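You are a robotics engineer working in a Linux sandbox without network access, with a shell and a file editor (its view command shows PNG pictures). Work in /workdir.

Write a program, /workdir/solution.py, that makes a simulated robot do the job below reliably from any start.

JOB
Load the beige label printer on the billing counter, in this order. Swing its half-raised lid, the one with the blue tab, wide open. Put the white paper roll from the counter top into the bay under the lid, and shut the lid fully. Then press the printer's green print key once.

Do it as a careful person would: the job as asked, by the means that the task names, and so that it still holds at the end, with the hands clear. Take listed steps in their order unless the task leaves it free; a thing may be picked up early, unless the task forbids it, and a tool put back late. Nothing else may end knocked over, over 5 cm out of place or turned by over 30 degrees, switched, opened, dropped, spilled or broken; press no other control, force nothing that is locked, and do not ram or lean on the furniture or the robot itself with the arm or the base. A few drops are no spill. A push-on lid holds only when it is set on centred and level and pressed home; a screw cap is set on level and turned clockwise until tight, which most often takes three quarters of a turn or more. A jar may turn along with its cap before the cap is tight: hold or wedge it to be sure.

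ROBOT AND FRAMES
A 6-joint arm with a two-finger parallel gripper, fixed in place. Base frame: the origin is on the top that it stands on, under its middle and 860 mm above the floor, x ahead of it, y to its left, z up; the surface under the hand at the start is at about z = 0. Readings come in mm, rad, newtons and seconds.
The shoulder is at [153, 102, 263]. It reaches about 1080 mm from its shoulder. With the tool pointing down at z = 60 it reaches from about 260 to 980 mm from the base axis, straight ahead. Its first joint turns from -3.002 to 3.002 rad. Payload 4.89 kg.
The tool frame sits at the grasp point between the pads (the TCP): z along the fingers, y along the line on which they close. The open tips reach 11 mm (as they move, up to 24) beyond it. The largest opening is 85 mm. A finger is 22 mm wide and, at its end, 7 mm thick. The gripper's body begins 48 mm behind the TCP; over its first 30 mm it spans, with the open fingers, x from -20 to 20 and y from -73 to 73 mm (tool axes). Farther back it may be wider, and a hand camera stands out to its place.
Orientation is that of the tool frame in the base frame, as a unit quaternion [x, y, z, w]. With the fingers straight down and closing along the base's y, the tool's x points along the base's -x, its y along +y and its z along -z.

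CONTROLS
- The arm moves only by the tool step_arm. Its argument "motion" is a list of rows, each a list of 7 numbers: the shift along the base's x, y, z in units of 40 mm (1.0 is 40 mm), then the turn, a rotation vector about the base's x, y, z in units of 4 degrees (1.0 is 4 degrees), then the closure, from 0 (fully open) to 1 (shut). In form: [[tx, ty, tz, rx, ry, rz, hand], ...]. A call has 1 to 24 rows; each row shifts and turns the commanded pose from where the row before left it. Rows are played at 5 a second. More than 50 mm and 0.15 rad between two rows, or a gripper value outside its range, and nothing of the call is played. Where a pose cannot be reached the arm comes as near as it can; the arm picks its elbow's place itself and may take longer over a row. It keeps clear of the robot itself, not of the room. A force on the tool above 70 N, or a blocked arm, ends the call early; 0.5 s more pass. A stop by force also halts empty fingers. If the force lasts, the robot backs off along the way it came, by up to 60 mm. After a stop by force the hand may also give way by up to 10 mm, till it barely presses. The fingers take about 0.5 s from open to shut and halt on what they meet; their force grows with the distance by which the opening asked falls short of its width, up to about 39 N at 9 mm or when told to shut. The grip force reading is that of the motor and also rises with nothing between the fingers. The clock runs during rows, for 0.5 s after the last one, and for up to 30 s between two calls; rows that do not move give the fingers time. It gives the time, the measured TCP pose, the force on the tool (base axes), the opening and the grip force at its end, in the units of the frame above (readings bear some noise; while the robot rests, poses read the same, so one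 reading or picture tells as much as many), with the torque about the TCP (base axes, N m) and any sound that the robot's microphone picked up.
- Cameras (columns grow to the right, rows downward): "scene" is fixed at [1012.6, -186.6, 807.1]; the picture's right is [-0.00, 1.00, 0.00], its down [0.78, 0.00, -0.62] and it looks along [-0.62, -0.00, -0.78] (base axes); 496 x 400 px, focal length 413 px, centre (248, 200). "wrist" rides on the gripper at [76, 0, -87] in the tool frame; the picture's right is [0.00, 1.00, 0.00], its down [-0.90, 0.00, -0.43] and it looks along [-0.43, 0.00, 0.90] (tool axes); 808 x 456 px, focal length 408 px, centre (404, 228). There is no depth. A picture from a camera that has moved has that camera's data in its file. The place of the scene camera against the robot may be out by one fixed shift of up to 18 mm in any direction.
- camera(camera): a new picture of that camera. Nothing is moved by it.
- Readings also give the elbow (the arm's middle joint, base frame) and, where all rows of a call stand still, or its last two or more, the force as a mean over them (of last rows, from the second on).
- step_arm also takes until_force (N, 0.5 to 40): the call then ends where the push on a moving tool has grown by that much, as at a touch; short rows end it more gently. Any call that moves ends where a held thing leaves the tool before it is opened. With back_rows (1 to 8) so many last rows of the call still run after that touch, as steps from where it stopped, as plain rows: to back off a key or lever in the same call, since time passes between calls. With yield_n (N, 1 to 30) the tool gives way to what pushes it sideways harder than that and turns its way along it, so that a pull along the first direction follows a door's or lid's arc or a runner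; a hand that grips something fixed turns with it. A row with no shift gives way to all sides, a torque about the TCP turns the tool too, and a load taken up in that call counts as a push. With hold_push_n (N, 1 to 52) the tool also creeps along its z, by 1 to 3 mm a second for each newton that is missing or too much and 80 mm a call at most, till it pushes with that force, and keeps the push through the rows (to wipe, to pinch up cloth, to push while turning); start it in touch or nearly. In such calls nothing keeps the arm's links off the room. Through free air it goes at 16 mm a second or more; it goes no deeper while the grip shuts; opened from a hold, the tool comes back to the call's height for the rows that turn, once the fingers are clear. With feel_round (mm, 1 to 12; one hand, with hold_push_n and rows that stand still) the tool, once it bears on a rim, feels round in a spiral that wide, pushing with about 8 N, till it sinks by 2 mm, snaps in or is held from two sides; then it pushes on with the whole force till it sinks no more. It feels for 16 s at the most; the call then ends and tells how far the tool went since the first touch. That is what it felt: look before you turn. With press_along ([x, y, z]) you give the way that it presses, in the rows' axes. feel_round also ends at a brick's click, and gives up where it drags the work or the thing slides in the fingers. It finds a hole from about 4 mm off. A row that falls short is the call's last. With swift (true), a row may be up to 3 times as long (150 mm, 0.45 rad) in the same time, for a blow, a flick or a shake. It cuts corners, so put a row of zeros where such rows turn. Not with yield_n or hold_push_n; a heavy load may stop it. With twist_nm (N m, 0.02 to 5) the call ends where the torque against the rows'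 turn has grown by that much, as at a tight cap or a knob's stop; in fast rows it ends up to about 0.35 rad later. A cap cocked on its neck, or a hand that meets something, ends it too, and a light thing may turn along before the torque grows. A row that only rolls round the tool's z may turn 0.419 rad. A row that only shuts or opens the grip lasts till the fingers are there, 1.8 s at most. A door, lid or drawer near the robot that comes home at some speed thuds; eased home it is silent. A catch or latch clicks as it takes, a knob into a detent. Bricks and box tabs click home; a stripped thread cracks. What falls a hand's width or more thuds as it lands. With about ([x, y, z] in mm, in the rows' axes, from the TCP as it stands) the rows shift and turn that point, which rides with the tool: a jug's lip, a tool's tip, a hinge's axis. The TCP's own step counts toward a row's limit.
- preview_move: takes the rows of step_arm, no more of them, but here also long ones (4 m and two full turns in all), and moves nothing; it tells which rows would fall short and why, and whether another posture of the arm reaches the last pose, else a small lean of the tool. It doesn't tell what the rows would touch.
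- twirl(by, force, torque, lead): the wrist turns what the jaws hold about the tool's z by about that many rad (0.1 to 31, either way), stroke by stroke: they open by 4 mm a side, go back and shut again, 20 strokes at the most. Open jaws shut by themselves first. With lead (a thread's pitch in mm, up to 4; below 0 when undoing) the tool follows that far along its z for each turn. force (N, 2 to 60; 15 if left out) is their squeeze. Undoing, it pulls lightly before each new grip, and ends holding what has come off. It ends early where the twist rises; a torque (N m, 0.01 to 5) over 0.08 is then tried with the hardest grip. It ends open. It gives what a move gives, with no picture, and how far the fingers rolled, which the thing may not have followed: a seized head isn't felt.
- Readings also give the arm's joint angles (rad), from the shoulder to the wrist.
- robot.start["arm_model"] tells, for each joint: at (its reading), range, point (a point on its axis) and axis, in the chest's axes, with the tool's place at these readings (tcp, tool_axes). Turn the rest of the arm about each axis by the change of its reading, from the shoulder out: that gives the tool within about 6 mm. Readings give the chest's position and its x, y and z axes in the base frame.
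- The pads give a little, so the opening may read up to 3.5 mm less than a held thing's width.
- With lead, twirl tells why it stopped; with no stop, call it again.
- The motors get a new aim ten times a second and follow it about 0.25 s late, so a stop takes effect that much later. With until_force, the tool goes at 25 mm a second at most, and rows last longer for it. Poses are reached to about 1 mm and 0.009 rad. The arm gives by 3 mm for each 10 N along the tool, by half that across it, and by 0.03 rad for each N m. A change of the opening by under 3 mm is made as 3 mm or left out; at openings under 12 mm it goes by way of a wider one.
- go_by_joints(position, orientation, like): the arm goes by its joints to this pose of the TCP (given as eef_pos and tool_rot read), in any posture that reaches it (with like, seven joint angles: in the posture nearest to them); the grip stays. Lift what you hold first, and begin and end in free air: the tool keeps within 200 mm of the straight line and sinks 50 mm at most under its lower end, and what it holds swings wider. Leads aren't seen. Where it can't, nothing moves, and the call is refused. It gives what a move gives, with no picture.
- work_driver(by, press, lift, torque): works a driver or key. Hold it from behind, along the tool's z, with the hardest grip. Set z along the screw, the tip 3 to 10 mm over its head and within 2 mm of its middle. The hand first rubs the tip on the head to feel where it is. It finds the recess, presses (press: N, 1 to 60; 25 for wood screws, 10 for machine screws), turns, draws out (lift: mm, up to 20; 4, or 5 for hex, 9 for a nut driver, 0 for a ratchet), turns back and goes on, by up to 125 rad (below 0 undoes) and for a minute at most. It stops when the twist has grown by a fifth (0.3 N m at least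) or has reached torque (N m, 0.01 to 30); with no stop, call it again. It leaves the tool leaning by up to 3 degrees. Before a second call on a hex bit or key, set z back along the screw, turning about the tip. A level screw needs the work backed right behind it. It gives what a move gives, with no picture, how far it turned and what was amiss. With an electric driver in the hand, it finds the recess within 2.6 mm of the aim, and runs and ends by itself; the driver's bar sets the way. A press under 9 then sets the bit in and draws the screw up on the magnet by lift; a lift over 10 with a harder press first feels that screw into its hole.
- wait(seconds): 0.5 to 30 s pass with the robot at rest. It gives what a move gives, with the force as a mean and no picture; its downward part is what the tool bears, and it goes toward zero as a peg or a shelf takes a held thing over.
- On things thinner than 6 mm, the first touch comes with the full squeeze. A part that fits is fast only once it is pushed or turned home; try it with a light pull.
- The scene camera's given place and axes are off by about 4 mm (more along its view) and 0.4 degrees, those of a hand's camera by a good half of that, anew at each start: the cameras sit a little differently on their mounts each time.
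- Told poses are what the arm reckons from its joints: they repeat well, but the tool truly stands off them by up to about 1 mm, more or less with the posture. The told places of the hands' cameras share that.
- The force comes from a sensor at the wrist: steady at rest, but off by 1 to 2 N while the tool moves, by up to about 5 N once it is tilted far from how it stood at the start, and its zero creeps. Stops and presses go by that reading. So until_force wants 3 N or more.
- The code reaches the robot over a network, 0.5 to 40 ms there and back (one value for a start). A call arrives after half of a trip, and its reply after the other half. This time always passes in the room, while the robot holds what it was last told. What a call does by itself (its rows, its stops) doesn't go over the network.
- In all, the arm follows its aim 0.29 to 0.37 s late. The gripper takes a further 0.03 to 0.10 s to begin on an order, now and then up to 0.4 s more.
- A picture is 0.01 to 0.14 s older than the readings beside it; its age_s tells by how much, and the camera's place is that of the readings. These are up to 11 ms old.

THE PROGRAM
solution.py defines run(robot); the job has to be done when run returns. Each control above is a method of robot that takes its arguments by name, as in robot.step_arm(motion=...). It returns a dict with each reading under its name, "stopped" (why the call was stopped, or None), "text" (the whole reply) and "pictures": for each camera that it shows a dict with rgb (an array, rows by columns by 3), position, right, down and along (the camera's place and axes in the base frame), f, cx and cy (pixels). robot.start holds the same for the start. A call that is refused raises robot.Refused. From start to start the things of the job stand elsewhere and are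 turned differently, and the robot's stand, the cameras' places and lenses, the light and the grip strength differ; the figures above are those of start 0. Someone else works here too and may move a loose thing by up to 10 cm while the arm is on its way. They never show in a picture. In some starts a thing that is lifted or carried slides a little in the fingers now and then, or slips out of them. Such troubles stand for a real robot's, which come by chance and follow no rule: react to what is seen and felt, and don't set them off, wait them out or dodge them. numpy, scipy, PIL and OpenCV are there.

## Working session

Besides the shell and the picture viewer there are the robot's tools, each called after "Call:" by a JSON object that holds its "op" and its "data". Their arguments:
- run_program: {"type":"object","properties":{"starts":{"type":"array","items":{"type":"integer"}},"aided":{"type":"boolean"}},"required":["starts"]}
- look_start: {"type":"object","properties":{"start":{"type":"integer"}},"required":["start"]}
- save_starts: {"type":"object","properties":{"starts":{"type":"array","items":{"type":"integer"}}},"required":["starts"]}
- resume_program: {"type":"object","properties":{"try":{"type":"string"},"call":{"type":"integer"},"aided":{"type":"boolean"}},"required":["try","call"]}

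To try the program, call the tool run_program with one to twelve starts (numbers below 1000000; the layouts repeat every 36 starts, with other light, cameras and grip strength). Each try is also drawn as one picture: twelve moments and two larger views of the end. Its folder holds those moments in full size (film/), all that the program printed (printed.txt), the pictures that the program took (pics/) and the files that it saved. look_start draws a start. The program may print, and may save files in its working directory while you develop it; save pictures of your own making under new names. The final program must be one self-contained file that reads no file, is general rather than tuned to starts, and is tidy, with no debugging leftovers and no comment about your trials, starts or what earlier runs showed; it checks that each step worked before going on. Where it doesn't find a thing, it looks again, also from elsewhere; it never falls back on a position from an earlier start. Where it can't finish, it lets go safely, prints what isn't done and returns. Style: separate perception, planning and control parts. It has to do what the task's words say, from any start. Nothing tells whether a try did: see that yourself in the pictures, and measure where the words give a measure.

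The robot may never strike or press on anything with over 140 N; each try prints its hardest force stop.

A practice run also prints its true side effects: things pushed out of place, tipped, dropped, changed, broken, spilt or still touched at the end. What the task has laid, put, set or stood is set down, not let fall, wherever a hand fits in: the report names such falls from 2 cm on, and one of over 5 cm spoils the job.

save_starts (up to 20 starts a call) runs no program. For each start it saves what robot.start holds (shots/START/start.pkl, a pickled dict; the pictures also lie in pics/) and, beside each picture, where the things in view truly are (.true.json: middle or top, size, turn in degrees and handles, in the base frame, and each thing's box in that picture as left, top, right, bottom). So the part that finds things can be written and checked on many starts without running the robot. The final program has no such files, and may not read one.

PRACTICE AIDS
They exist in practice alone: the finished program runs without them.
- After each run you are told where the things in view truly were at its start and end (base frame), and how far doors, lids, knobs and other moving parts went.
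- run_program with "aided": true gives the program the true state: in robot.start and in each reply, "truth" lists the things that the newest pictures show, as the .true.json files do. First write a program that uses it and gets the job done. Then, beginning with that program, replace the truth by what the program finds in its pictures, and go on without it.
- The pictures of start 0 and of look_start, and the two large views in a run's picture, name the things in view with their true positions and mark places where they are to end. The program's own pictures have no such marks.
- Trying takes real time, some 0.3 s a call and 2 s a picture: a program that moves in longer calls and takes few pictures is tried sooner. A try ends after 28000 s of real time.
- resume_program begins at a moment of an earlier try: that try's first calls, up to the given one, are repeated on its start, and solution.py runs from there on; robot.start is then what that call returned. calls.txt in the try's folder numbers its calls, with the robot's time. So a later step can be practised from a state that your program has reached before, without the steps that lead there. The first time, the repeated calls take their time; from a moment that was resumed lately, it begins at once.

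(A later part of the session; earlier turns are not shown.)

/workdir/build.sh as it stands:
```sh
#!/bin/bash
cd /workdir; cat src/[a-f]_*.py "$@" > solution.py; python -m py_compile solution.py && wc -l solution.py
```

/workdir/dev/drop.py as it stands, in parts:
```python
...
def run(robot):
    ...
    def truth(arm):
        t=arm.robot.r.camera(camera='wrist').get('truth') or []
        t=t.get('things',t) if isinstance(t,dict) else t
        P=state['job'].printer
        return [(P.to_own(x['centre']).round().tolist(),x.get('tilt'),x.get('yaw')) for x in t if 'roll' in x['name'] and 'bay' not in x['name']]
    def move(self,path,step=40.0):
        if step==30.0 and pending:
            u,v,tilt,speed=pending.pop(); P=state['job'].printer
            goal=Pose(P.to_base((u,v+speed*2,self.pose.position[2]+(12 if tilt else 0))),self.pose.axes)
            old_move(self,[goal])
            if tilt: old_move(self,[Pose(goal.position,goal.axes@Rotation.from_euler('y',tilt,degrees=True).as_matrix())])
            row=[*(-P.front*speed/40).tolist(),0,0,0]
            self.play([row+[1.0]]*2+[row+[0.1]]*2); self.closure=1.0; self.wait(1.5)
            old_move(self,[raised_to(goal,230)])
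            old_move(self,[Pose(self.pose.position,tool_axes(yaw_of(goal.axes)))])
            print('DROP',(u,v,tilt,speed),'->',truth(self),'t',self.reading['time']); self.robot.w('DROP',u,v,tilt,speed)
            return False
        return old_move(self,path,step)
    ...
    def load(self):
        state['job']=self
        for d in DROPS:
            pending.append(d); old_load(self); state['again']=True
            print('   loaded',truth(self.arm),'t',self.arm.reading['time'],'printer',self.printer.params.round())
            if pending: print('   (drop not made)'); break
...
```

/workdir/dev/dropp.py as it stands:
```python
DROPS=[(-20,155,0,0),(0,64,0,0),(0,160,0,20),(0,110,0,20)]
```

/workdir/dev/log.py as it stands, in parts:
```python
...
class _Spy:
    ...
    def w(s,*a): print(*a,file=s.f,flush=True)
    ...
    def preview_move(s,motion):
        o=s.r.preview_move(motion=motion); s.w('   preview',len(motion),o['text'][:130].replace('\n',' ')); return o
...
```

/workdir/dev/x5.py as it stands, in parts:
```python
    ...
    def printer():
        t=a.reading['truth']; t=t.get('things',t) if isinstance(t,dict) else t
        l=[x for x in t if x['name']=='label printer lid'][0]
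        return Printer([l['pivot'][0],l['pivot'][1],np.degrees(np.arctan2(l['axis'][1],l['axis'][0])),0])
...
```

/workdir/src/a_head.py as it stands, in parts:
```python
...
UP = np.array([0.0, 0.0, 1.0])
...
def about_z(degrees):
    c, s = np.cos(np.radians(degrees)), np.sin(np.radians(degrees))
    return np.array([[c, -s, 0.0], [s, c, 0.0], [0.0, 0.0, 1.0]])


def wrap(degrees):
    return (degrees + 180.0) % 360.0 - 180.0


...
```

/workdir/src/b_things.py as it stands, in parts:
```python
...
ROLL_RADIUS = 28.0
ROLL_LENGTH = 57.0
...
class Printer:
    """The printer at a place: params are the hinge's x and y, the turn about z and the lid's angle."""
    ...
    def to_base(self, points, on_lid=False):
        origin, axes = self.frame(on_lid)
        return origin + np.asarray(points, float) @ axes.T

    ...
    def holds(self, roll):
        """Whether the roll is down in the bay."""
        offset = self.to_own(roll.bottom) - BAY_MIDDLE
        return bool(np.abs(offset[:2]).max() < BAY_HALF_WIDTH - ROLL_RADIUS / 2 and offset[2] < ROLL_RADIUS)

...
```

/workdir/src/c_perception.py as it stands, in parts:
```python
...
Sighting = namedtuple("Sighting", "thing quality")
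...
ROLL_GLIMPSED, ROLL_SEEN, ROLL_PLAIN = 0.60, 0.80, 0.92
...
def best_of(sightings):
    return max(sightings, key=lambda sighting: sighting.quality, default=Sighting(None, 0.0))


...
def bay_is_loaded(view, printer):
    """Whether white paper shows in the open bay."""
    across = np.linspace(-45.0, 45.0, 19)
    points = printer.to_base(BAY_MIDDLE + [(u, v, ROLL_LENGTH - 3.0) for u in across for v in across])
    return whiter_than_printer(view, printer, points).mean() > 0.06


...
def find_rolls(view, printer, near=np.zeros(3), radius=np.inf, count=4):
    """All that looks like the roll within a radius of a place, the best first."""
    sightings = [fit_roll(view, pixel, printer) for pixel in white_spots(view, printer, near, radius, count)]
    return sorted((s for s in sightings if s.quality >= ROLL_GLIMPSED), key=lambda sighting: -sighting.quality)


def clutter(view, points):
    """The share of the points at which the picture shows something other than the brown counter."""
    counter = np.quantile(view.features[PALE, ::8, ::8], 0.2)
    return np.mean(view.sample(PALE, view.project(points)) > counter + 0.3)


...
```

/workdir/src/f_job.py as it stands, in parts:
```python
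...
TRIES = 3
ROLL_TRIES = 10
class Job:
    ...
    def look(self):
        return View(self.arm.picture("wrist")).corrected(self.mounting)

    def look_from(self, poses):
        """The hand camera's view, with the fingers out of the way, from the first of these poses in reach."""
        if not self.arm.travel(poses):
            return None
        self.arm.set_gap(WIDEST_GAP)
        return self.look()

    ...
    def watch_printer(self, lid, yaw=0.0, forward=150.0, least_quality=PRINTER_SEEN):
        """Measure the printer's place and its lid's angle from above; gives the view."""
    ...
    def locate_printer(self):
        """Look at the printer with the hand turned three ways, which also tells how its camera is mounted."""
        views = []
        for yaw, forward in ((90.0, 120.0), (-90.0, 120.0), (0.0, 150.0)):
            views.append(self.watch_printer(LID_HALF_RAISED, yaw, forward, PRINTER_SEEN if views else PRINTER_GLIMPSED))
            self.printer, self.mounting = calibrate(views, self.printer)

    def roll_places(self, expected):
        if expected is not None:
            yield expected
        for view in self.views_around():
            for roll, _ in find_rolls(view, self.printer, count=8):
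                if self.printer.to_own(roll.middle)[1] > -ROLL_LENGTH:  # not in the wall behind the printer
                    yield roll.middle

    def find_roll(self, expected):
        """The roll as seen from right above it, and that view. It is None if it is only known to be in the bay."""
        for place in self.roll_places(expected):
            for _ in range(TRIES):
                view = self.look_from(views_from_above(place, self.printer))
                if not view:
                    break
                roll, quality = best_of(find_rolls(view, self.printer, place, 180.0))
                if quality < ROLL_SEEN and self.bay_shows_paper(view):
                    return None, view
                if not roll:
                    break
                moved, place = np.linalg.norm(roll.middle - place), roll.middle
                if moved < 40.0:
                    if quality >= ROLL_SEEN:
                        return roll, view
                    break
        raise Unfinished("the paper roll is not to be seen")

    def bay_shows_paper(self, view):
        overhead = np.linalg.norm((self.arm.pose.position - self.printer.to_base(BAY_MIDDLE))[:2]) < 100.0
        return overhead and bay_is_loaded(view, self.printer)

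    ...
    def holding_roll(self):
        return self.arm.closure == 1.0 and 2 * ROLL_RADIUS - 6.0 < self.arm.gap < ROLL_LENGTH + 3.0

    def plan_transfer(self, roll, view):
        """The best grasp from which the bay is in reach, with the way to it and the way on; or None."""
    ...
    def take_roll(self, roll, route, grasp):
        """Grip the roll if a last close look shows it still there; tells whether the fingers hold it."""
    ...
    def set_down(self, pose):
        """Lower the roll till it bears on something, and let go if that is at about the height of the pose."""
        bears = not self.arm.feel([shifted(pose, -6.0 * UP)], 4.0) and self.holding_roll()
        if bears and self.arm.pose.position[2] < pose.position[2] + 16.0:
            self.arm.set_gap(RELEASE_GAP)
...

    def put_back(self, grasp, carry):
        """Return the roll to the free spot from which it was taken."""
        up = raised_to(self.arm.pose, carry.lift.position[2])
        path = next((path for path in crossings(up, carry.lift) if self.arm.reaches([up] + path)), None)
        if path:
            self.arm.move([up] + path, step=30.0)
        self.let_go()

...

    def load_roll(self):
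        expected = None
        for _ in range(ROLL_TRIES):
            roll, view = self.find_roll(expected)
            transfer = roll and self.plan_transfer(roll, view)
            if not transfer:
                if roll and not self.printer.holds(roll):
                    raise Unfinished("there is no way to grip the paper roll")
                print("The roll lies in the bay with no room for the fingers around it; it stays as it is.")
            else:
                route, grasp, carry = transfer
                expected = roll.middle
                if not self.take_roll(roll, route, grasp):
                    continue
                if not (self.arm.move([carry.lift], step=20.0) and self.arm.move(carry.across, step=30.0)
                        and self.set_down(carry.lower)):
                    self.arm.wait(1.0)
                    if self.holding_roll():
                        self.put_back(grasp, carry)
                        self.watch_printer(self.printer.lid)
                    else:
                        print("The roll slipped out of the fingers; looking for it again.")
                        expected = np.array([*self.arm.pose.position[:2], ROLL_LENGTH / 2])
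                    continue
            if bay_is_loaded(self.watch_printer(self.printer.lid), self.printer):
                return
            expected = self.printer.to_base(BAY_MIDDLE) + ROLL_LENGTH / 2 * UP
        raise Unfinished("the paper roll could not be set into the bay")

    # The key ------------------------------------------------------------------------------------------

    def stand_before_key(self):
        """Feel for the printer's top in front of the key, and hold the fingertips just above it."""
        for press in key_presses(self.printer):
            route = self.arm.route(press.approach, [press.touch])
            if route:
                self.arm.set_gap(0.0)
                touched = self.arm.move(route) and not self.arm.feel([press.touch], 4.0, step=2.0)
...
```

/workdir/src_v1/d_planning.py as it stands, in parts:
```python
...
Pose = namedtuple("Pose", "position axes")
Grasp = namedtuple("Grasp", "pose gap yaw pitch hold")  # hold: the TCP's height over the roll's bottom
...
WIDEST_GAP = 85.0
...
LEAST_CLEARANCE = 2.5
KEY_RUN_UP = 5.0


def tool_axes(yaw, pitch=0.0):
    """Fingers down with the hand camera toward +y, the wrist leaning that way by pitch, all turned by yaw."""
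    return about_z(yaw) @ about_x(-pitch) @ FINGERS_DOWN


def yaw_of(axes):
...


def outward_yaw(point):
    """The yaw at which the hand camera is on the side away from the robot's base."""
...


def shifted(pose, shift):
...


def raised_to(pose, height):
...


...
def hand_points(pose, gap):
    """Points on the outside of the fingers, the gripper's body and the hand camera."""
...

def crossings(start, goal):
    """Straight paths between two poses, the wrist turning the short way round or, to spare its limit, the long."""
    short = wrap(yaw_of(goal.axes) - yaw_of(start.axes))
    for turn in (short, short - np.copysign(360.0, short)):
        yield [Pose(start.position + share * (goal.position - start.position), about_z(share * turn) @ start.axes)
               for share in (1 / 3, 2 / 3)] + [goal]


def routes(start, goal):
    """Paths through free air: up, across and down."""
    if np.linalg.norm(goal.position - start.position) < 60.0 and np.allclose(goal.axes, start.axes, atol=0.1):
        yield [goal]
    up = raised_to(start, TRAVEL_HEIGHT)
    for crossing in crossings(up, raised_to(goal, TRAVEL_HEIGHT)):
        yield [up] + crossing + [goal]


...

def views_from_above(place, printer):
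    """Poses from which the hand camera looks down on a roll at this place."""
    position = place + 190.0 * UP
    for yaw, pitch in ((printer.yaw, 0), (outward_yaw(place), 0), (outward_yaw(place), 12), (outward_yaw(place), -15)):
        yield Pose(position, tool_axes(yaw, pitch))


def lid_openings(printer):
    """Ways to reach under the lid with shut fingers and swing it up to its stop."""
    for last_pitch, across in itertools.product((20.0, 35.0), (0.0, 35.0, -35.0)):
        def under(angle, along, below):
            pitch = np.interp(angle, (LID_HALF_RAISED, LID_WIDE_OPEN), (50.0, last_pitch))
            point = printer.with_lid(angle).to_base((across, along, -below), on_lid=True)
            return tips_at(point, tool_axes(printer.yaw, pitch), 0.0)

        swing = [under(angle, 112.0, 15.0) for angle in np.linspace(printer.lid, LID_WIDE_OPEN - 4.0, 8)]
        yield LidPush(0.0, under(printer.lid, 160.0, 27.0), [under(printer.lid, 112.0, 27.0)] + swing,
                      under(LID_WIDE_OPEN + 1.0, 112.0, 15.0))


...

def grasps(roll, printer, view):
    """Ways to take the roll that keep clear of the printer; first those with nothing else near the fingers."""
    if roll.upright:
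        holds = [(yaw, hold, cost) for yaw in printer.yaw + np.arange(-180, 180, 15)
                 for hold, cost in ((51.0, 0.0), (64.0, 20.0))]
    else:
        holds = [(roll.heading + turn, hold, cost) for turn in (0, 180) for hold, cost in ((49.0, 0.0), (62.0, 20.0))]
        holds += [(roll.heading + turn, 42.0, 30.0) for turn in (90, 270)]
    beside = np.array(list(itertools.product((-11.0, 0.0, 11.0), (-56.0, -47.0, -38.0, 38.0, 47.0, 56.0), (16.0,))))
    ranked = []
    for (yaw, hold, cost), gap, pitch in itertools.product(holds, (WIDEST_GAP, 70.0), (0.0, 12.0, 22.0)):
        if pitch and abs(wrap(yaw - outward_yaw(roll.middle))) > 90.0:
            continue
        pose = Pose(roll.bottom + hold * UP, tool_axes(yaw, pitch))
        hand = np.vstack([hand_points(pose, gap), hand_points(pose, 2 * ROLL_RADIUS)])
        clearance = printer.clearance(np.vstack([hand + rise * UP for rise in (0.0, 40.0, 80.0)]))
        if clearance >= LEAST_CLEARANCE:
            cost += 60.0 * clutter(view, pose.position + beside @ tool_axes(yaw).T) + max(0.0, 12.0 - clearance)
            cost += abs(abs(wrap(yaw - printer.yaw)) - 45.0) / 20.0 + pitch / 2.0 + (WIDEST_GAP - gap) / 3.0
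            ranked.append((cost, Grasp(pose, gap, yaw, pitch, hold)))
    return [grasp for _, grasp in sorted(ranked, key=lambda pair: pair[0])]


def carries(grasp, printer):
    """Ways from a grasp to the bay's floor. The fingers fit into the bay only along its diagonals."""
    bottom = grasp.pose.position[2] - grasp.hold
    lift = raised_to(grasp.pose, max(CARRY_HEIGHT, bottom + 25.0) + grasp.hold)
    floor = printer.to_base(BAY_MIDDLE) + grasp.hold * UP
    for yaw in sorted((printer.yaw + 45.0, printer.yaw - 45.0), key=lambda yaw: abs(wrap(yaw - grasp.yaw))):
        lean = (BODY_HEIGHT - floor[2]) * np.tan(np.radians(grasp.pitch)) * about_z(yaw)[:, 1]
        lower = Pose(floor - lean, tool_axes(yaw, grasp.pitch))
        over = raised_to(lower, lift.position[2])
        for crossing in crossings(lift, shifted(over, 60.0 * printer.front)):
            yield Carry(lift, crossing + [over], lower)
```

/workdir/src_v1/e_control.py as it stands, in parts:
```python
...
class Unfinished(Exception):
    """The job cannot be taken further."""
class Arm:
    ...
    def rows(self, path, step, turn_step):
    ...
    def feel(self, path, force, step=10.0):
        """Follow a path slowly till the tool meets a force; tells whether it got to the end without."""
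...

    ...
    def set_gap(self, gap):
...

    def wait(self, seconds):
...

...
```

```bash
cd /workdir && cat > dev/x6.py <<'EOF'


def run(robot):
    job=Job(robot); job.locate_printer(); P=job.printer
    for u,v in [(-240,334),(-190,330),(405,460),(400,420),(230,394),(220,229),(-340,54),(400,250),(600,350)]:
        for yaw in (0,50):
            place=P.to_base((u,v,28))
            view=job.look_from([Pose(place+190*UP,tool_axes(P.yaw+yaw))])
            if view: print((u,v,yaw),[(s.thing.upright,s.thing.params.round().astype(int).tolist(),round(float(s.quality),2)) for s in find_rolls(view,P,place,180.0)])
EOF
./build.sh dev/x6.py
```

```text
1061 solution.py
```

Call:
{"op": "run_program", "data": {"starts": [12], "aided": true}}

```text
start 12: the program ran to its end; ended at 86 s after 63 calls; force stops 0; side effects: none; picture: runs/021_start12/film.png
truly, at the start (base frame, mm): label printer lid middle [470.0, -306.0, 126.0], turned to 30.0 degrees (shut 0.0, open 100.0); thermal paper roll middle [546.0, 33.0, 29.0], turned 179.0 degrees; label printer roll bay top [470.0, -300.0, 8.0], turned 180.0 degrees; label printer print key middle [500.0, -202.0, 85.0], slid to -0.0 (shut 0.0, open 3.0); label printer middle [470.0, -213.0, 43.0], turned 180.0 degrees; label printer plug middle [440.0, -488.0, 150.0], turned 180.0 degrees; card reader pay key middle [690.0, -135.0, 38.0], slid to -0.0 (shut 0.0, open 3.0)
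truly, at the end (base frame, mm): label printer lid middle [470.0, -306.0, 126.0], turned to 30.0 degrees (shut 0.0, open 100.0); thermal paper roll middle [546.0, 33.0, 29.0], turned 179.0 degrees; label printer roll bay top [470.0, -300.0, 8.0], turned 180.0 degrees; label printer print key middle [500.0, -202.0, 85.0], slid to -0.0 (shut 0.0, open 3.0); card reader pay key middle [690.0, -135.0, 38.0], slid to -0.0 (shut 0.0, open 3.0); soap bar middle [890.0, 50.0, 14.0], turned -100.0 degrees; card reader middle [710.0, -215.0, 48.0], turned 180.0 degrees; candle tin middle [1010.0, 50.0, 33.0], turned 180.0 degrees; card reader cord middle [714.0, -428.0, 30.0]
truly, parts that move: label printer lid turns from 0 (shut) to 100 (open) degrees: 30 at the start, 30 to 30 on the way, 30 at the end; label printer print key slides from 0 (shut) to 3 (open) mm: -0 at the start, -0 to -0 on the way, -0 at the end; card reader pay key slides from 0 (shut) to 3 (open) mm: -0 at the start, -0 to -0 on the way, -0 at the end; lost drawer slides from 0 (shut) to 336 (open) mm: 0 at the start, 0 to 0 on the way, 0 at the end; bags drawer slides from 0 (shut) to 336 (open) mm: 0 at the start, 0 to 0 on the way, 0 at the end; pens drawer slides from 0 (shut) to 336 (open) mm: 0 at the start, 0 to 0 on the way, 0 at the end
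(-190, 330, 0) []
(-190, 330, 50) []
(405, 460, 0) []
(405, 460, 50) []
(400, 420, 0) []
(400, 420, 50) []
(230, 394, 0) [(True, [546, 33, 29, 0, 0, 0], 1.07), (False, [709, -62, 120, 15, 3, -17], 0.62)]
(230, 394, 50) []
(220, 229, 0) []
(220, 229, 50) []
(-340, 54, 0) []
(-340, 54, 50) [(False, [54, -357, 72, 2, 0, -5], 0.6)]
(400, 250, 0) []
(400, 250, 50) []
```

```bash
cd /workdir && python - <<'EOF'
p='src/f_job.py'; s=open(p).read()
old=s[s.index('    def find_roll'):s.index('    def bay_shows_paper')]
new='''    def look_down_on_roll(self, place):
        """The best fit near a place, from a view that follows it till the hand is right above; and that view."""
        sighting, view = Sighting(None, 0.0), None
        for _ in range(TRIES):
            view = self.look_from(views_from_above(place, self.printer))
            sighting = best_of(find_rolls(view, self.printer, place, 180.0) if view else [])
            if not sighting.thing or np.linalg.norm(sighting.thing.middle - place) < 40.0:
                break
            place = sighting.thing.middle
        return sighting, view

    def find_roll(self, expected):
        """The roll as seen from right above it, and that view. It is None if it is only known to be in the bay."""
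        for place in self.roll_places(expected):
            (roll, quality), view = self.look_down_on_roll(place)
            if quality >= ROLL_SEEN:
                return roll, view
            if view and self.bay_shows_paper(view):
                return roll if roll and self.printer.holds(roll) else None, view
        raise Unfinished("the paper roll is not to be seen")

'''
s=s.replace(old,new); open(p,'w').write(s)
EOF
cat > dev/noseat.py <<'EOF'
_plan=Job.plan_transfer
Job.plan_transfer=lambda self,roll,view: None if self.printer.holds(roll) else _plan(self,roll,view)
EOF
echo "DROPS=[(0,64,0,0)]" > dev/dropp.py; ./build.sh dev/log.py dev/dropp.py dev/drop.py dev/noseat.py
```

```text
1124 solution.py
```

Call:
{"op": "run_program", "data": {"starts": [12], "aided": true}}

```text
start 12: the program ran to its end; ended at 120 s after 71 calls; force stops 0; side effects: none; picture: runs/022_start12/film.png
truly, at the start (base frame, mm): label printer lid middle [470.0, -306.0, 126.0], turned to 30.0 degrees (shut 0.0, open 100.0); thermal paper roll middle [546.0, 33.0, 29.0], turned 179.0 degrees; label printer roll bay top [470.0, -300.0, 8.0], turned 180.0 degrees; label printer print key middle [500.0, -202.0, 85.0], slid to -0.0 (shut 0.0, open 3.0); label printer middle [470.0, -213.0, 43.0], turned 180.0 degrees; label printer plug middle [440.0, -488.0, 150.0], turned 180.0 degrees; card reader pay key middle [690.0, -135.0, 38.0], slid to -0.0 (shut 0.0, open 3.0)
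truly, at the end (base frame, mm): label printer lid middle [470.0, -298.0, 92.0], turned to -0.0 degrees (shut 0.0, open 100.0); label printer print key middle [500.0, -203.0, 85.0], slid to -0.0 (shut 0.0, open 3.0); label printer middle [470.0, -214.0, 43.0], turned 180.0 degrees; card reader pay key middle [690.0, -135.0, 38.0], slid to -0.0 (shut 0.0, open 3.0); label printer plug middle [440.0, -488.0, 150.0], turned 180.0 degrees; card reader middle [710.0, -215.0, 48.0], turned 180.0 degrees; banknote middle [230.0, -30.0, 0.0], its own corners [[300.0, 2.0, 0.0], [160.0, 2.0, 0.0], [160.0, -62.0, 0.0], [300.0, -62.0, 0.0]], 100% lying open; label printer cord middle [442.0, -444.0, 35.0]
truly, parts that move: label printer lid turns from 0 (shut) to 100 (open) degrees: 30 at the start, -0 to 100 on the way, -0 at the end; label printer print key slides from 0 (shut) to 3 (open) mm: -0 at the start, -0 to 3 on the way, -0 at the end; card reader pay key slides from 0 (shut) to 3 (open) mm: -0 at the start, -0 to -0 on the way, -0 at the end
DROP (0, 64, 0, 0) -> [([1.0, 64.0, 37.0], 0, 178.0)] t 67.0
The roll slipped out of the fingers; looking for it again.
The roll lies in the bay with no room for the fingers around it; it stays as it is.
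   loaded [([1.0, 64.0, 37.0], 0, 178.0)] t 76.5 printer [ 469. -363.   -0.  101.]
Done: the roll is in the printer, the lid is shut and a label has been printed.
```

```bash
cd /workdir && python - <<'EOF'
p='src/f_job.py'; s=open(p).read()
old=s[s.index('    def load_roll'):s.index('    # The key ---')]
new='''    def bring_roll(self, roll, view):
        """Try to set the roll into the bay. If that fails, gives the place at which to look for it again."""
        transfer = self.plan_transfer(roll, view) if roll else None
        if not transfer:
            if roll and not self.printer.holds(roll):
                raise Unfinished("there is no way to grip the paper roll")
            print("The roll is down in the bay, with no room for the fingers around it; it stays as it is.")
            return None
        route, grasp, carry = transfer
        if not self.take_roll(roll, route, grasp):
            return roll.middle
        carried = self.arm.move([carry.lift], step=20.0) and self.arm.move(carry.across, step=30.0)
        if carried and self.set_down(carry.lower):
            return None
        self.arm.wait(1.0)
        if self.holding_roll():
            self.put_back(carry)
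            self.watch_printer(self.printer.lid)
            return roll.middle
        print("The roll slipped out of the fingers; looking for it again.")
        return np.array([*self.arm.pose.position[:2], ROLL_LENGTH / 2])

    def load_roll(self):
        expected = None
        for _ in range(ROLL_TRIES):
            expected = self.bring_roll(*self.find_roll(expected))
            if expected is None and bay_is_loaded(self.watch_printer(self.printer.lid), self.printer):
                return
        raise Unfinished("the paper roll could not be set into the bay")

'''
s=s.replace(old,new).replace("def put_back(self, grasp, carry)","def put_back(self, carry)"); open(p,'w').write(s)
EOF
cat > dev/x7.py <<'EOF'


def run(robot):
    job=Job(robot); job.printer=P=Printer([469.2,-363.5,0,100]); a=job.arm; view=job.look(); a.move([Pose(np.array([420.,-100,330]),tool_axes(0))])
    for xy in [(260,0),(240,50),(220,-50),(200,0),(200,100),(250,120),(180,-150),(200,200),(150,-200),(280,100),(950,0),(900,-200)]:
        out=[]
        place=np.array([*xy,28.5]); oy=outward_yaw(place)
        V=[a.route(p) is not None for p in views_from_above(place,P)]
        for pitch in (0,12,22,35,50):
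            ok=[]
            for d in (0,-45,45,90,180):
                pose=Pose(place+22*UP,tool_axes(oy+d,pitch))
                if pitch and abs(d)>90: continue
                ok.append(int(a.route(shifted(pose,45*UP),[pose,shifted(pose,112*UP)]) is not None))
            out.append(f"{pitch}:{''.join(map(str,ok))}")
        print(xy,''.join(str(int(v)) for v in V),' '.join(out))
    print(robot.preview_move(motion=a.rows([Pose(np.array([200.,100,51]),tool_axes(0))],np.inf,np.inf))['text'])
EOF
./build.sh dev/x7.py
```

```text
1072 solution.py
```

Call:
{"op": "resume_program", "data": {"try": "022_start12", "call": 23, "aided": true}}

```text
start 12: the program ran to its end; ended at 63 s after 526 calls; force stops 0; side effects: none; picture: runs/023_start12/film.png
truly, at the start (base frame, mm): label printer lid middle [470.0, -306.0, 126.0], turned to 30.0 degrees (shut 0.0, open 100.0); thermal paper roll middle [546.0, 33.0, 29.0], turned 179.0 degrees; label printer roll bay top [470.0, -300.0, 8.0], turned 180.0 degrees; label printer print key middle [500.0, -202.0, 85.0], slid to -0.0 (shut 0.0, open 3.0); label printer middle [470.0, -213.0, 43.0], turned 180.0 degrees; label printer plug middle [440.0, -488.0, 150.0], turned 180.0 degrees; card reader pay key middle [690.0, -135.0, 38.0], slid to -0.0 (shut 0.0, open 3.0)
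truly, at the end (base frame, mm): label printer lid middle [470.0, -376.0, 158.0], turned to 100.0 degrees (shut 0.0, open 100.0); thermal paper roll middle [546.0, 33.0, 29.0], turned 179.0 degrees; label printer roll bay top [470.0, -300.0, 8.0], turned 180.0 degrees; label printer print key middle [500.0, -202.0, 85.0], slid to -0.0 (shut 0.0, open 3.0); label printer middle [470.0, -213.0, 43.0], turned 180.0 degrees; banknote middle [230.0, -30.0, 0.0], its own corners [[300.0, 2.0, 0.0], [160.0, 2.0, 0.0], [160.0, -62.0, 0.0], [300.0, -62.0, 0.0]], 100% lying open; card reader pay key middle [690.0, -135.0, 38.0], slid to -0.0 (shut 0.0, open 3.0); label printer plug middle [440.0, -488.0, 150.0], turned 180.0 degrees; card reader middle [710.0, -215.0, 48.0], turned 180.0 degrees
truly, parts that move: label printer lid turns from 0 (shut) to 100 (open) degrees: 30 at the start, 30 to 100 on the way, 100 at the end; label printer print key slides from 0 (shut) to 3 (open) mm: -0 at the start, -0 to -0 on the way, -0 at the end; card reader pay key slides from 0 (shut) to 3 (open) mm: -0 at the start, -0 to -0 on the way, -0 at the end
(260, 0) 1110 0:00000 12:0000 22:1000 35:1010 50:1010
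(240, 50) 0010 0:00000 12:0000 22:1000 35:1010 50:1010
(220, -50) 0000 0:00000 12:0000 22:0000 35:1110 50:1010
(200, 0) 0000 0:00000 12:0000 22:0000 35:1000 50:1010
(200, 100) 0010 0:00000 12:0000 22:0000 35:1000 50:1000
(250, 120) 1110 0:00000 12:0000 22:1110 35:1110 50:1110
(180, -150) 0010 0:00000 12:0000 22:0000 35:0010 50:0010
(200, 200) 1111 0:00000 12:1100 22:1100 35:1100 50:1100
(150, -200) 1110 0:00000 12:0000 22:0000 35:0000 50:0000
(280, 100) 1111 0:00000 12:1110 22:1110 35:1111 50:1111
(950, 0) 0001 0:00000 12:0000 22:0001 35:0001 50:0001
(900, -200) 1101 0:11111 12:0001 22:0001 35:0001 50:0001
would fall short: row 1 (row 1: the arm would meet the robot's body; short by 150.0 mm and 0.0 rad; no clear posture reaches the last pose from here)
```

```bash
cd /workdir && cat > dev/x7.py <<'EOF'


def run(robot):
    job=Job(robot); job.printer=P=Printer([469.2,-363.5,0,100]); a=job.arm; a.move([Pose(np.array([320.,-200,330]),tool_axes(0))])
    for xy in [(150,-200),(140,-170),(175,-215),(170,160)]:
        place=np.array([*xy,28.5]); oy=outward_yaw(place)
        for pitch in (22,35,48):
            ok=[]; why=set()
            for d in (-60,-30,0,30,60):
                pose=Pose(place+22*UP,tool_axes(oy+d,pitch))
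                ok.append(int(a.route(shifted(pose,45*UP),[pose,shifted(pose,112*UP)]) is not None))
                if not ok[-1] and d==0:
                    for r in routes(a.pose,shifted(pose,45*UP)): why.add(robot.preview_move(motion=a.rows(r+[pose],np.inf,np.inf))['text'][17:170])
            print(xy,pitch,''.join(map(str,ok)),why or '')
EOF
./build.sh dev/x7.py
```

```text
1069 solution.py
```

Call:
{"op": "resume_program", "data": {"try": "022_start12", "call": 23, "aided": true}}

```text
start 12: the program ran to its end; ended at 47 s after 127 calls; force stops 0; side effects: none; picture: runs/024_start12/film.png
truly, at the start (base frame, mm): label printer lid middle [470.0, -306.0, 126.0], turned to 30.0 degrees (shut 0.0, open 100.0); thermal paper roll middle [546.0, 33.0, 29.0], turned 179.0 degrees; label printer roll bay top [470.0, -300.0, 8.0], turned 180.0 degrees; label printer print key middle [500.0, -202.0, 85.0], slid to -0.0 (shut 0.0, open 3.0); label printer middle [470.0, -213.0, 43.0], turned 180.0 degrees; label printer plug middle [440.0, -488.0, 150.0], turned 180.0 degrees; card reader pay key middle [690.0, -135.0, 38.0], slid to -0.0 (shut 0.0, open 3.0)
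truly, at the end (base frame, mm): label printer lid middle [470.0, -376.0, 158.0], turned to 100.0 degrees (shut 0.0, open 100.0); thermal paper roll middle [546.0, 33.0, 29.0], turned 179.0 degrees; label printer roll bay top [470.0, -300.0, 8.0], turned 180.0 degrees; label printer print key middle [500.0, -202.0, 85.0], slid to -0.0 (shut 0.0, open 3.0); label printer middle [470.0, -213.0, 43.0], turned 180.0 degrees; label printer plug middle [440.0, -488.0, 150.0], turned 180.0 degrees; note checker middle [130.0, -310.0, 65.0], turned 180.0 degrees; banknote middle [230.0, -30.0, 0.0], its own corners [[300.0, 2.0, 0.0], [160.0, 2.0, 0.0], [160.0, -62.0, 0.0], [300.0, -62.0, 0.0]], 100% lying open; note checker plug middle [130.0, -488.0, 150.0], turned 180.0 degrees; label printer cord middle [442.0, -444.0, 35.0]; note checker cord middle [132.0, -452.0, 37.0]
truly, parts that move: label printer lid turns from 0 (shut) to 100 (open) degrees: 30 at the start, 30 to 100 on the way, 100 at the end; label printer print key slides from 0 (shut) to 3 (open) mm: -0 at the start, -0 to -0 on the way, -0 at the end; card reader pay key slides from 0 (shut) to 3 (open) mm: -0 at the start, -0 to -0 on the way, -0 at the end
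e robot's body; short by 13.0 mm and 0.0 rad; another posture of the arm reaches the last pose)", ' row 4, 5, 6 (row 4: joint 6 at its end (1 is at the shoulder); short by 33.0 mm and 0.716 rad; another posture of the arm reaches the last pose)'}
(150, -200) 48 00010 {" row 5, 6 (row 5: the arm would meet the robot's body; short by 10.0 mm and 0.0 rad; another posture of the arm reaches the last pose)", ' row 4, 5, 6 (row 4: joint 6 at its end (1 is at the shoulder); short by 29.0 mm and 0.698 rad; another posture of the arm reaches the last pose)'}
(140, -170) 22 00000 {' row 4, 5, 6 (row 4: joint 6 at its end (1 is at the shoulder); short by 39.0 mm and 0.803 rad; no clear posture reaches the last pose from here)', " row 5, 6 (row 5: the arm would meet the robot's body; short by 25.0 mm and 0.0 rad; no clear posture reaches the last pose from here)"}
(140, -170) 35 00000 {" row 5, 6 (row 5: the arm would meet the robot's body; short by 25.0 mm and 0.0 rad; no clear posture reaches the last pose from here)", ' row 4, 5, 6 (row 4: joint 6 at its end (1 is at the shoulder); short by 37.0 mm and 0.803 rad; no clear posture reaches the last pose from here)'}
(140, -170) 48 00000 {' row 4, 5, 6 (row 4: joint 6 at its end (1 is at the shoulder); short by 34.0 mm and 0.768 rad; no clear posture reaches the last pose from here; it does', " row 5, 6 (row 5: the arm would meet the robot's body; short by 26.0 mm and 0.0 rad; no clear posture reaches the last pose from here; it does with the t"}
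(175, -215) 22 00111 
(175, -215) 35 00111 
(175, -215) 48 00111 
(170, 160) 22 00000 {" row 3, 4, 5, 6 (row 3: the arm would meet the robot's body; short by 66.0 mm and 0.908 rad; another posture of the arm reaches the last pose)", " row 3, 4, 5, 6 (row 3: the arm would meet the robot's body; short by 67.0 mm and 0.14 rad; another posture of the arm reaches the last pose)"}
(170, 160) 35 00000 {" row 3, 4, 5, 6 (row 3: the arm would meet the robot's body; short by 66.0 mm and 0.908 rad; another posture of the arm reaches the last pose)", " row 3, 4 (row 3: the arm would meet the robot's body; short by 67.0 mm and 0.14 rad; another posture of the arm reaches the last pose)"}
(170, 160) 48 00000 {" row 3, 4, 5, 6 (row 3: the arm would meet the robot's body; short by 66.0 mm and 0.908 rad; another posture of the arm reaches the last pose)", " row 3, 4 (row 3: the arm would meet the robot's body; short by 67.0 mm and 0.14 rad; another posture of the arm reaches the last pose)"}
```

```bash
cd /workdir && python - <<'EOF'
p='src/d_planning.py'; s=open(p).read()
old=s[s.index('def views_from_above'):s.index('def lid_openings')]
new='''def views_from_above(place, printer):
    """Poses from which the hand camera looks down on a roll at this place; slanted ones reach nearer or farther."""
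    for axes in [tool_axes(printer.yaw)] + [tool_axes(outward_yaw(place), pitch) for pitch in (0, 15, 30, -15)]:
        yield Pose(place - 190.0 * axes[:, 2], axes)


'''
s=s.replace(old,new)
old=s[s.index('def grasps'):s.index('def carries')]
new='''def holds_on(roll, printer):
    """The yaws and heights at which the fingers can close on the roll, each with a cost."""
    if roll.upright:
        return [(yaw, hold, cost) for yaw in printer.yaw + np.arange(-180, 180, 15)
                for hold, cost in ((51.0, 0.0), (64.0, 20.0))]
    by_sides = [(roll.heading + turn, hold, cost) for turn in (0, 180) for hold, cost in ((49.0, 0.0), (62.0, 20.0))]
    by_ends = [(roll.heading + turn, 42.0, 30.0) for turn in (90, 270)]
    return by_sides + by_ends


def grasp_cost(grasp, printer, view):
    """Low for a wide, straight grasp, turned as in the bay, with nothing near the fingers and room for the wrist."""
    beside = np.array(list(itertools.product((-11.0, 0.0, 11.0), (-56.0, -47.0, -38.0, 38.0, 47.0, 56.0), (16.0,))))
    wrist = grasp.pose.position - WRIST_BEHIND_TCP * grasp.pose.axes[:, 2]
    return (60.0 * clutter(view, grasp.pose.position + beside @ tool_axes(grasp.yaw).T)
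            + max(0.0, WRIST_FROM_BASE - np.linalg.norm(wrist[:2]))
            + abs(abs(wrap(grasp.yaw - printer.yaw)) - 45.0) / 20.0
            + grasp.pitch / 2.0 + (WIDEST_GAP - grasp.gap) / 3.0)


def grasps(roll, printer, view):
    """Ways to take the roll that keep clear of the printer, the best first. Near the base the wrist leans out."""
    ranked = []
    for (yaw, hold, cost), gap, pitch in itertools.product(holds_on(roll, printer), (WIDEST_GAP, 70.0), GRASP_PITCHES):
        if pitch and abs(wrap(yaw - outward_yaw(roll.middle))) > 90.0:
            continue
        grasp = Grasp(Pose(roll.bottom + hold * UP, tool_axes(yaw, pitch)), gap, yaw, pitch, hold)
        hand = np.vstack([hand_points(grasp.pose, gap), hand_points(grasp.pose, 2 * ROLL_RADIUS)])
        clearance = printer.clearance(np.vstack([hand + rise * UP for rise in (0.0, 40.0, 80.0)]))
        if clearance >= LEAST_CLEARANCE:
            ranked.append((cost + max(0.0, 12.0 - clearance) + grasp_cost(grasp, printer, view), grasp))
    return [grasp for _, grasp in sorted(ranked, key=lambda pair: pair[0])]


'''
s=s.replace(old,new)
s=s.replace('''    for yaw in sorted((printer.yaw + 45.0''','''    pitch = min(grasp.pitch, PITCH_IN_BAY)
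    for yaw in sorted((printer.yaw + 45.0''')
s=s.replace("np.tan(np.radians(grasp.pitch))","np.tan(np.radians(pitch))").replace("Pose(floor - lean, tool_axes(yaw, grasp.pitch))","Pose(floor - lean, tool_axes(yaw, pitch))")
s=s.replace("KEY_RUN_UP = 5.0\n","""KEY_RUN_UP = 5.0
GRASP_PITCHES = (0.0, 12.0, 22.0, 35.0)
PITCH_IN_BAY = 22.0  # the most that the bay's rim allows
WRIST_BEHIND_TCP = 200.0
WRIST_FROM_BASE = 320.0  # any nearer, and the arm is apt to meet its own stand
""")
open(p,'w').write(s)

p='dev/drop.py'; s=open(p).read()
s=s.replace('''            goal=Pose(P.to_base''','''            if tilt=='set':   # stand the roll on the counter at u, v, leaning the wrist out as far as needed
                place=P.to_base((u,v,0)); h=self.pose.position[2]-112
                for pitch,d in itertools.product((0,15,28,38),(0,30,-30)):
                    g=Pose(place+(h+speed)*UP,tool_axes(outward_yaw(place)+d,pitch)); r=self.route(shifted(g,60*UP),[g])
                    if r: break
                old_move(self,r); self.feel([g],4.0); self.set_gap(85.0); self.wait(1.0); old_move(self,[raised_to(g,200)]); self.closure=1.0
                print('SET',(u,v,pitch),'->',truth(self),'t',self.reading['time']); self.robot.w('DROP',u,v,tilt,speed)
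                return False
            goal=Pose(P.to_base''')
open(p,'w').write(s)
EOF
echo "DROPS=[(0,160,0,20),(-215,380,'set',2),(-245,340,'set',2),(0,110,0,20),(40,250,50,10)]" > dev/dropp.py; ./build.sh dev/log.py dev/dropp.py dev/drop.py
```

```text
1146 solution.py
```

Call:
{"op": "run_program", "data": {"starts": [12], "aided": true}}

```text
start 12: the program ran to its end; ended at 158 s after 582 calls; force stops 0; side effects: none; picture: runs/025_start12/film.png
truly, at the start (base frame, mm): label printer lid middle [470.0, -306.0, 126.0], turned to 30.0 degrees (shut 0.0, open 100.0); thermal paper roll middle [546.0, 33.0, 29.0], turned 179.0 degrees; label printer roll bay top [470.0, -300.0, 8.0], turned 180.0 degrees; label printer print key middle [500.0, -202.0, 85.0], slid to -0.0 (shut 0.0, open 3.0); label printer middle [470.0, -213.0, 43.0], turned 180.0 degrees; label printer plug middle [440.0, -488.0, 150.0], turned 180.0 degrees; card reader pay key middle [690.0, -135.0, 38.0], slid to -0.0 (shut 0.0, open 3.0)
truly, at the end (base frame, mm): label printer lid middle [470.0, -376.0, 158.0], turned to 100.0 degrees (shut 0.0, open 100.0); thermal paper roll middle [220.0, 14.0, 29.0], turned 48.0 degrees; label printer roll bay top [470.0, -300.0, 8.0], turned 180.0 degrees; label printer print key middle [500.0, -202.0, 85.0], slid to -0.0 (shut 0.0, open 3.0); banknote middle [229.0, -30.0, 0.0], its own corners [[299.0, 3.0, 0.0], [159.0, 1.0, 1.0], [160.0, -63.0, 0.0], [300.0, -61.0, 0.0]], 100% lying open; banknote middle [50.0, -30.0, 0.0], its own corners [[116.0, 9.0, 0.0], [-23.0, -5.0, 0.0], [-16.0, -69.0, 0.0], [123.0, -54.0, 0.0]], 100% lying open; label printer middle [470.0, -213.0, 43.0], turned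 180.0 degrees; lost drawer middle [134.0, -30.0, -119.0], slid to 0.0 (shut 0.0, open 336.0); note checker middle [130.0, -310.0, 65.0], turned 180.0 degrees
truly, parts that move: label printer lid turns from 0 (shut) to 100 (open) degrees: 30 at the start, 30 to 100 on the way, 100 at the end; label printer print key slides from 0 (shut) to 3 (open) mm: -0 at the start, -0 to -0 on the way, -0 at the end; card reader pay key slides from 0 (shut) to 3 (open) mm: -0 at the start, -0 to -0 on the way, -0 at the end; lost drawer slides from 0 (shut) to 336 (open) mm: 0 at the start, 0 to 0 on the way, 0 at the end; note checker power switch turns from 0 (shut) to 50 (open) degrees: 0 at the start, 0 to 0 on the way, 0 at the end
DROP (0, 160, 0, 20) -> [([-4.0, 168.0, 118.0], 10, 177.0)] t 65.8
The roll slipped out of the fingers; looking for it again.
   loaded [([4.0, 66.0, 37.0], 0, 178.0)] t 99.3 printer [ 469. -363.   -0.  100.]
SET (-215, 380, 28) -> [([-250.0, 377.0, 29.0], 0, 48.0)] t 130.5
The roll slipped out of the fingers; looking for it again.
Stopped, as there is no way to grip the paper roll. Not done: put the roll into the bay, shut the lid, press the print key.
```

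```bash
cd /workdir && sed -n '/DROP -215/,$p' runs/025_start12/log.txt | cut -c1-190 | head -34; sed -n '/DROP -215/,$p' runs/025_start12/log.txt | grep preview | sed -E 's/[0-9.]+ mm.*//' | sort | uniq -c | sort -rn | head; grep -n "13[0-9]\.. s" runs/025_start12/calls.txt | head -8
```

```text
DROP -215 380 set 2
132.1 bring_roll<load_roll<load 0 {'seconds': 1.0} [254.8, 18.0, 200.0] F [-0.3, -0.8, -1.0] gap 84.8 q7 2.747   
   preview 5 would fall short: row 5 (row 5: the arm would meet the robot's body; short by 29.0 mm and 0.0 rad; no clear posture reaches the la
   preview 5 would fall short: row 2, 3, 4, 5 (row 2: joint 6 at its end (1 is at the shoulder); short by 1.0 mm and 1.012 rad; no clear postur
   preview 5 every row is in reach
135.1 move<move<travel<look_from 11  [255.2, 17.8, 218.6] F [-0.3, 0.0, 0.6] gap 0.0 q7 2.421   
136.6 nudge<set_gap<look_from<look_down_on_roll 1  [255.2, 17.8, 218.5] F [-0.4, 0.0, 0.9] gap 85.2 q7 2.421   
   picture 15 wrist
    find_rolls [((True, [219.3, 14.2, 28.5, 0.0, 0.0, 0.0]), 1.05)]
    grasps (240, [(-60, 35.0, 85.0, 51.0), (-75, 35.0, 85.0, 51.0), (-90, 35.0, 85.0, 51.0)])
   preview 6 would fall short: row 2, 3, 4 (row 2: the arm would meet the robot's body; short by 5.0 mm and 0.052 rad; another posture of the a
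   preview 6 would fall short: row 2, 3, 4 (row 2: joint 6 at its end (1 is at the shoulder); short by 6.0 mm and 1.239 rad; another posture of
   preview 6 would fall short: row 2, 3, 4 (row 2: the arm would meet the robot's body; short by 5.0 mm and 0.017 rad; another posture of the a
   preview 6 would fall short: row 2, 3, 4 (row 2: joint 6 at its end (1 is at the shoulder); short by 6.0 mm and 1.326 rad; another posture of
   preview 6 would fall short: row 2, 3, 4 (row 2: the arm would meet the robot's body; short by 3.0 mm and 0.0 rad; another posture of the arm
   preview 6 would fall short: row 2, 3, 4 (row 2: the arm would meet the robot's body; short by 10.0 mm and 1.71 rad; another posture of the a
   preview 6 would fall short: row 3, 4 (row 3: the arm would meet the robot's body; short by 11.0 mm and 0.105 rad; another posture of the arm
   preview 6 would fall short: row 2, 3, 4 (row 2: the arm would meet the robot's body; short by 10.0 mm and 1.623 rad; another posture of the 
   preview 6 would fall short: row 3 (row 3: the arm would meet the robot's body; short by 7.0 mm and 0.105 rad; another posture of the arm rea
   preview 6 would fall short: row 2, 3, 4 (row 2: the arm would meet the robot's body; short by 10.0 mm and 1.553 rad; another posture of the 
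   preview 6 would fall short: row 2, 3, 4 (row 2: the arm would meet the robot's body; short by 5.0 mm and 0.105 rad; another posture of the a
   preview 6 would fall short: row 2, 3, 4 (row 2: joint 6 at its end (1 is at the shoulder); short by 6.0 mm and 1.152 rad; another posture of
   preview 6 would fall short: row 2, 3, 4 (row 2: the arm would meet the robot's body; short by 5.0 mm and 0.052 rad; another posture of the a
   preview 6 would fall short: row 2, 3, 4 (row 2: joint 6 at its end (1 is at the shoulder); short by 6.0 mm and 1.239 rad; another posture of
   preview 6 would fall short: row 2, 3, 4 (row 2: the arm would meet the robot's body; short by 5.0 mm and 0.017 rad; another posture of the a
   preview 6 would fall short: row 2, 3, 4 (row 2: joint 6 at its end (1 is at the shoulder); short by 6.0 mm and 1.326 rad; another posture of
   preview 6 would fall short: row 2, 3, 4 (row 2: the arm would meet the robot's body; short by 3.0 mm and 0.0 rad; another posture of the arm
   preview 6 would fall short: row 2, 3, 4 (row 2: the arm would meet the robot's body; short by 10.0 mm and 1.71 rad; another posture of the a
   preview 6 would fall short: row 3, 4 (row 3: the arm would meet the robot's body; short by 11.0 mm and 0.105 rad; another posture of the arm
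   preview 6 would fall short: row 2, 3, 4 (row 2: the arm would meet the robot's body; short by 10.0 mm and 1.623 rad; another posture of the 
   preview 6 would fall short: row 3 (row 3: the arm would meet the robot's body; short by 7.0 mm and 0.105 rad; another posture of the arm rea
   preview 6 would fall short: row 2, 3, 4 (row 2: the arm would meet the robot's body; short by 10.0 mm and 1.553 rad; another posture of the 
   preview 6 would fall short: row 2, 3, 4 (row 2: the arm would meet the robot's body; short by 5.0 mm and 0.105 rad; another posture of the a
   preview 6 would fall short: row 2, 3, 4 (row 2: joint 6 at its end (1 is at the shoulder); short by 6.0 mm and 1.152 rad; another posture of
    218    preview 6 would fall short: row 2, 3, 4, 5, 6 (row 2: the arm would meet the robot's body; short by 
    116    preview 6 would fall short: row 2, 3, 4, 5, 6 (row 2: joint 6 at its end (1 is at the shoulder); short by 
     28    preview 6 would fall short: row 3, 4, 5, 6 (row 3: joint 6 at its end (1 is at the shoulder); short by 
     28    preview 6 would fall short: row 2, 3, 4 (row 2: the arm would meet the robot's body; short by 
     24    preview 6 would fall short: row 4, 5, 6 (row 4: the arm would meet the robot's body; short by 
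     22    preview 6 would fall short: row 3, 4, 5, 6 (row 3: the arm would meet the robot's body; short by 
     12    preview 6 would fall short: row 2, 3, 4 (row 2: joint 6 at its end (1 is at the shoulder); short by 
     10    preview 6 would fall short: row 2, 3, 4, 6 (row 2: the arm would meet the robot's body; short by 
      8    preview 6 would fall short: row 4, 5, 6 (row 4: joint 6 at its end (1 is at the shoulder); short by 
      4    preview 6 would fall short: row 3, 4 (row 3: the arm would meet the robot's body; short by 
93:93 130.5 s step_arm
94:94 130.5 s camera
95:95 132.1 s wait
96:96 132.1 s preview_move
97:97 132.1 s preview_move
98:98 132.2 s preview_move
99:99 135.1 s step_arm
100:100 136.6 s step_arm
```

```bash
cd /workdir && python - <<'EOF'
p='src/d_planning.py'; s=open(p).read()
old=s[s.index('def crossings'):s.index('def routes')]
new='''def crossings(start, goal):
    """Straight paths between two poses, the wrist turning the short way round or, to spare its limit, the long."""
    short = wrap(yaw_of(goal.axes) - yaw_of(start.axes))
    tilt = Rotation.from_matrix(about_z(-short) @ goal.axes @ start.axes.T).as_rotvec()
    for turn in (short, short - np.copysign(360.0, short)):
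        yield [Pose(start.position + share * (goal.position - start.position),
                    about_z(share * turn) @ Rotation.from_rotvec(share * tilt).as_matrix() @ start.axes)
               for share in (1 / 3, 2 / 3)] + [goal]


'''
s=s.replace(old,new); open(p,'w').write(s)
EOF
cat > dev/res.py <<'EOF'
# practice only: resume with the lid open
def _loc(self): self.printer=Printer(RESUME_PRINTER); self.mounting=np.array(RESUME_MOUNT); self.watch_printer(100.0)
Job.locate_printer=_loc; Job.open_lid=lambda self: None
EOF
echo "RESUME_PRINTER=[469.2,-363.5,0,100]; RESUME_MOUNT=[1.9,-1.9,-2.3,-0.17,-0.04,0]; DROPS=[(0,110,0,20),(40,250,50,10),(0,135,0,10)]" > dev/dropp.py; ./build.sh dev/log.py dev/dropp.py dev/drop.py dev/res.py
```

```text
1151 solution.py
```

Call:
{"op": "resume_program", "data": {"try": "025_start12", "call": 95, "aided": true}}

```text
start 12: the program ran to its end; ended at 226 s after 64 calls; force stops 0; side effects: none; picture: runs/026_start12/film.png
truly, at the start (base frame, mm): label printer lid middle [470.0, -306.0, 126.0], turned to 30.0 degrees (shut 0.0, open 100.0); thermal paper roll middle [546.0, 33.0, 29.0], turned 179.0 degrees; label printer roll bay top [470.0, -300.0, 8.0], turned 180.0 degrees; label printer print key middle [500.0, -202.0, 85.0], slid to -0.0 (shut 0.0, open 3.0); label printer middle [470.0, -213.0, 43.0], turned 180.0 degrees; label printer plug middle [440.0, -488.0, 150.0], turned 180.0 degrees; card reader pay key middle [690.0, -135.0, 38.0], slid to -0.0 (shut 0.0, open 3.0)
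truly, at the end (base frame, mm): label printer lid middle [470.0, -297.0, 92.0], turned to -0.0 degrees (shut 0.0, open 100.0); label printer print key middle [500.0, -202.0, 85.0], slid to -0.0 (shut 0.0, open 3.0); label printer middle [470.0, -213.0, 43.0], turned 180.0 degrees; card reader pay key middle [690.0, -135.0, 38.0], slid to -0.0 (shut 0.0, open 3.0); label printer plug middle [440.0, -488.0, 150.0], turned 180.0 degrees; card reader middle [710.0, -215.0, 48.0], turned 180.0 degrees; banknote middle [229.0, -30.0, 0.0], its own corners [[299.0, 3.0, 0.0], [159.0, 1.0, 0.0], [160.0, -63.0, 0.0], [300.0, -61.0, 0.0]], 100% lying open; label printer cord middle [442.0, -444.0, 35.0]
truly, parts that move: label printer lid turns from 0 (shut) to 100 (open) degrees: 30 at the start, -0 to 100 on the way, -0 at the end; label printer print key slides from 0 (shut) to 3 (open) mm: -0 at the start, -0 to 2.8 on the way, -0 at the end; card reader pay key slides from 0 (shut) to 3 (open) mm: -0 at the start, -0 to -0 on the way, -0 at the end; lost drawer slides from 0 (shut) to 336 (open) mm: 0 at the start, 0 to 0 on the way, 0 at the end; note checker power switch turns from 0 (shut) to 50 (open) degrees: 0 at the start, 0 to 0 on the way, 0 at the end
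DROP (0, 110, 0, 20) -> [([0.0, 80.0, 36.0], 90, 0.0)] t 164.4
The roll slipped out of the fingers; looking for it again.
The roll is down in the bay, with no room for the fingers around it; it stays as it is.
   loaded [([0.0, 80.0, 36.0], 90, 0.0)] t 179.1 printer [ 469. -363.   -0.  100.]
The roll is down in the bay, with no room for the fingers around it; it stays as it is.
   loaded [([0.0, 80.0, 36.0], 90, 0.0)] t 184.6 printer [ 469. -363.   -0.  100.]
   (drop not made)
Done: the roll is in the printer, the lid is shut and a label has been printed.
```

```bash
cd /workdir && sed -i 's/        for d in DROPS:/        if FIRST_PLAIN: old_load(self); state["again"]=True; print("   loaded",truth(self.arm))\n        for d in DROPS:/' dev/drop.py && echo "RESUME_PRINTER=[469.2,-363.5,0,100]; RESUME_MOUNT=[1.9,-1.9,-2.3,-0.17,-0.04,0]; FIRST_PLAIN=True; DROPS=[(48,250,0,10),(-90,150,0,10),(0,184,0,20),(120,330,50,10),(20,170,0,0)]" > dev/dropp.py; ./build.sh dev/log.py dev/dropp.py dev/drop.py dev/res.py
```

```text
1152 solution.py
```

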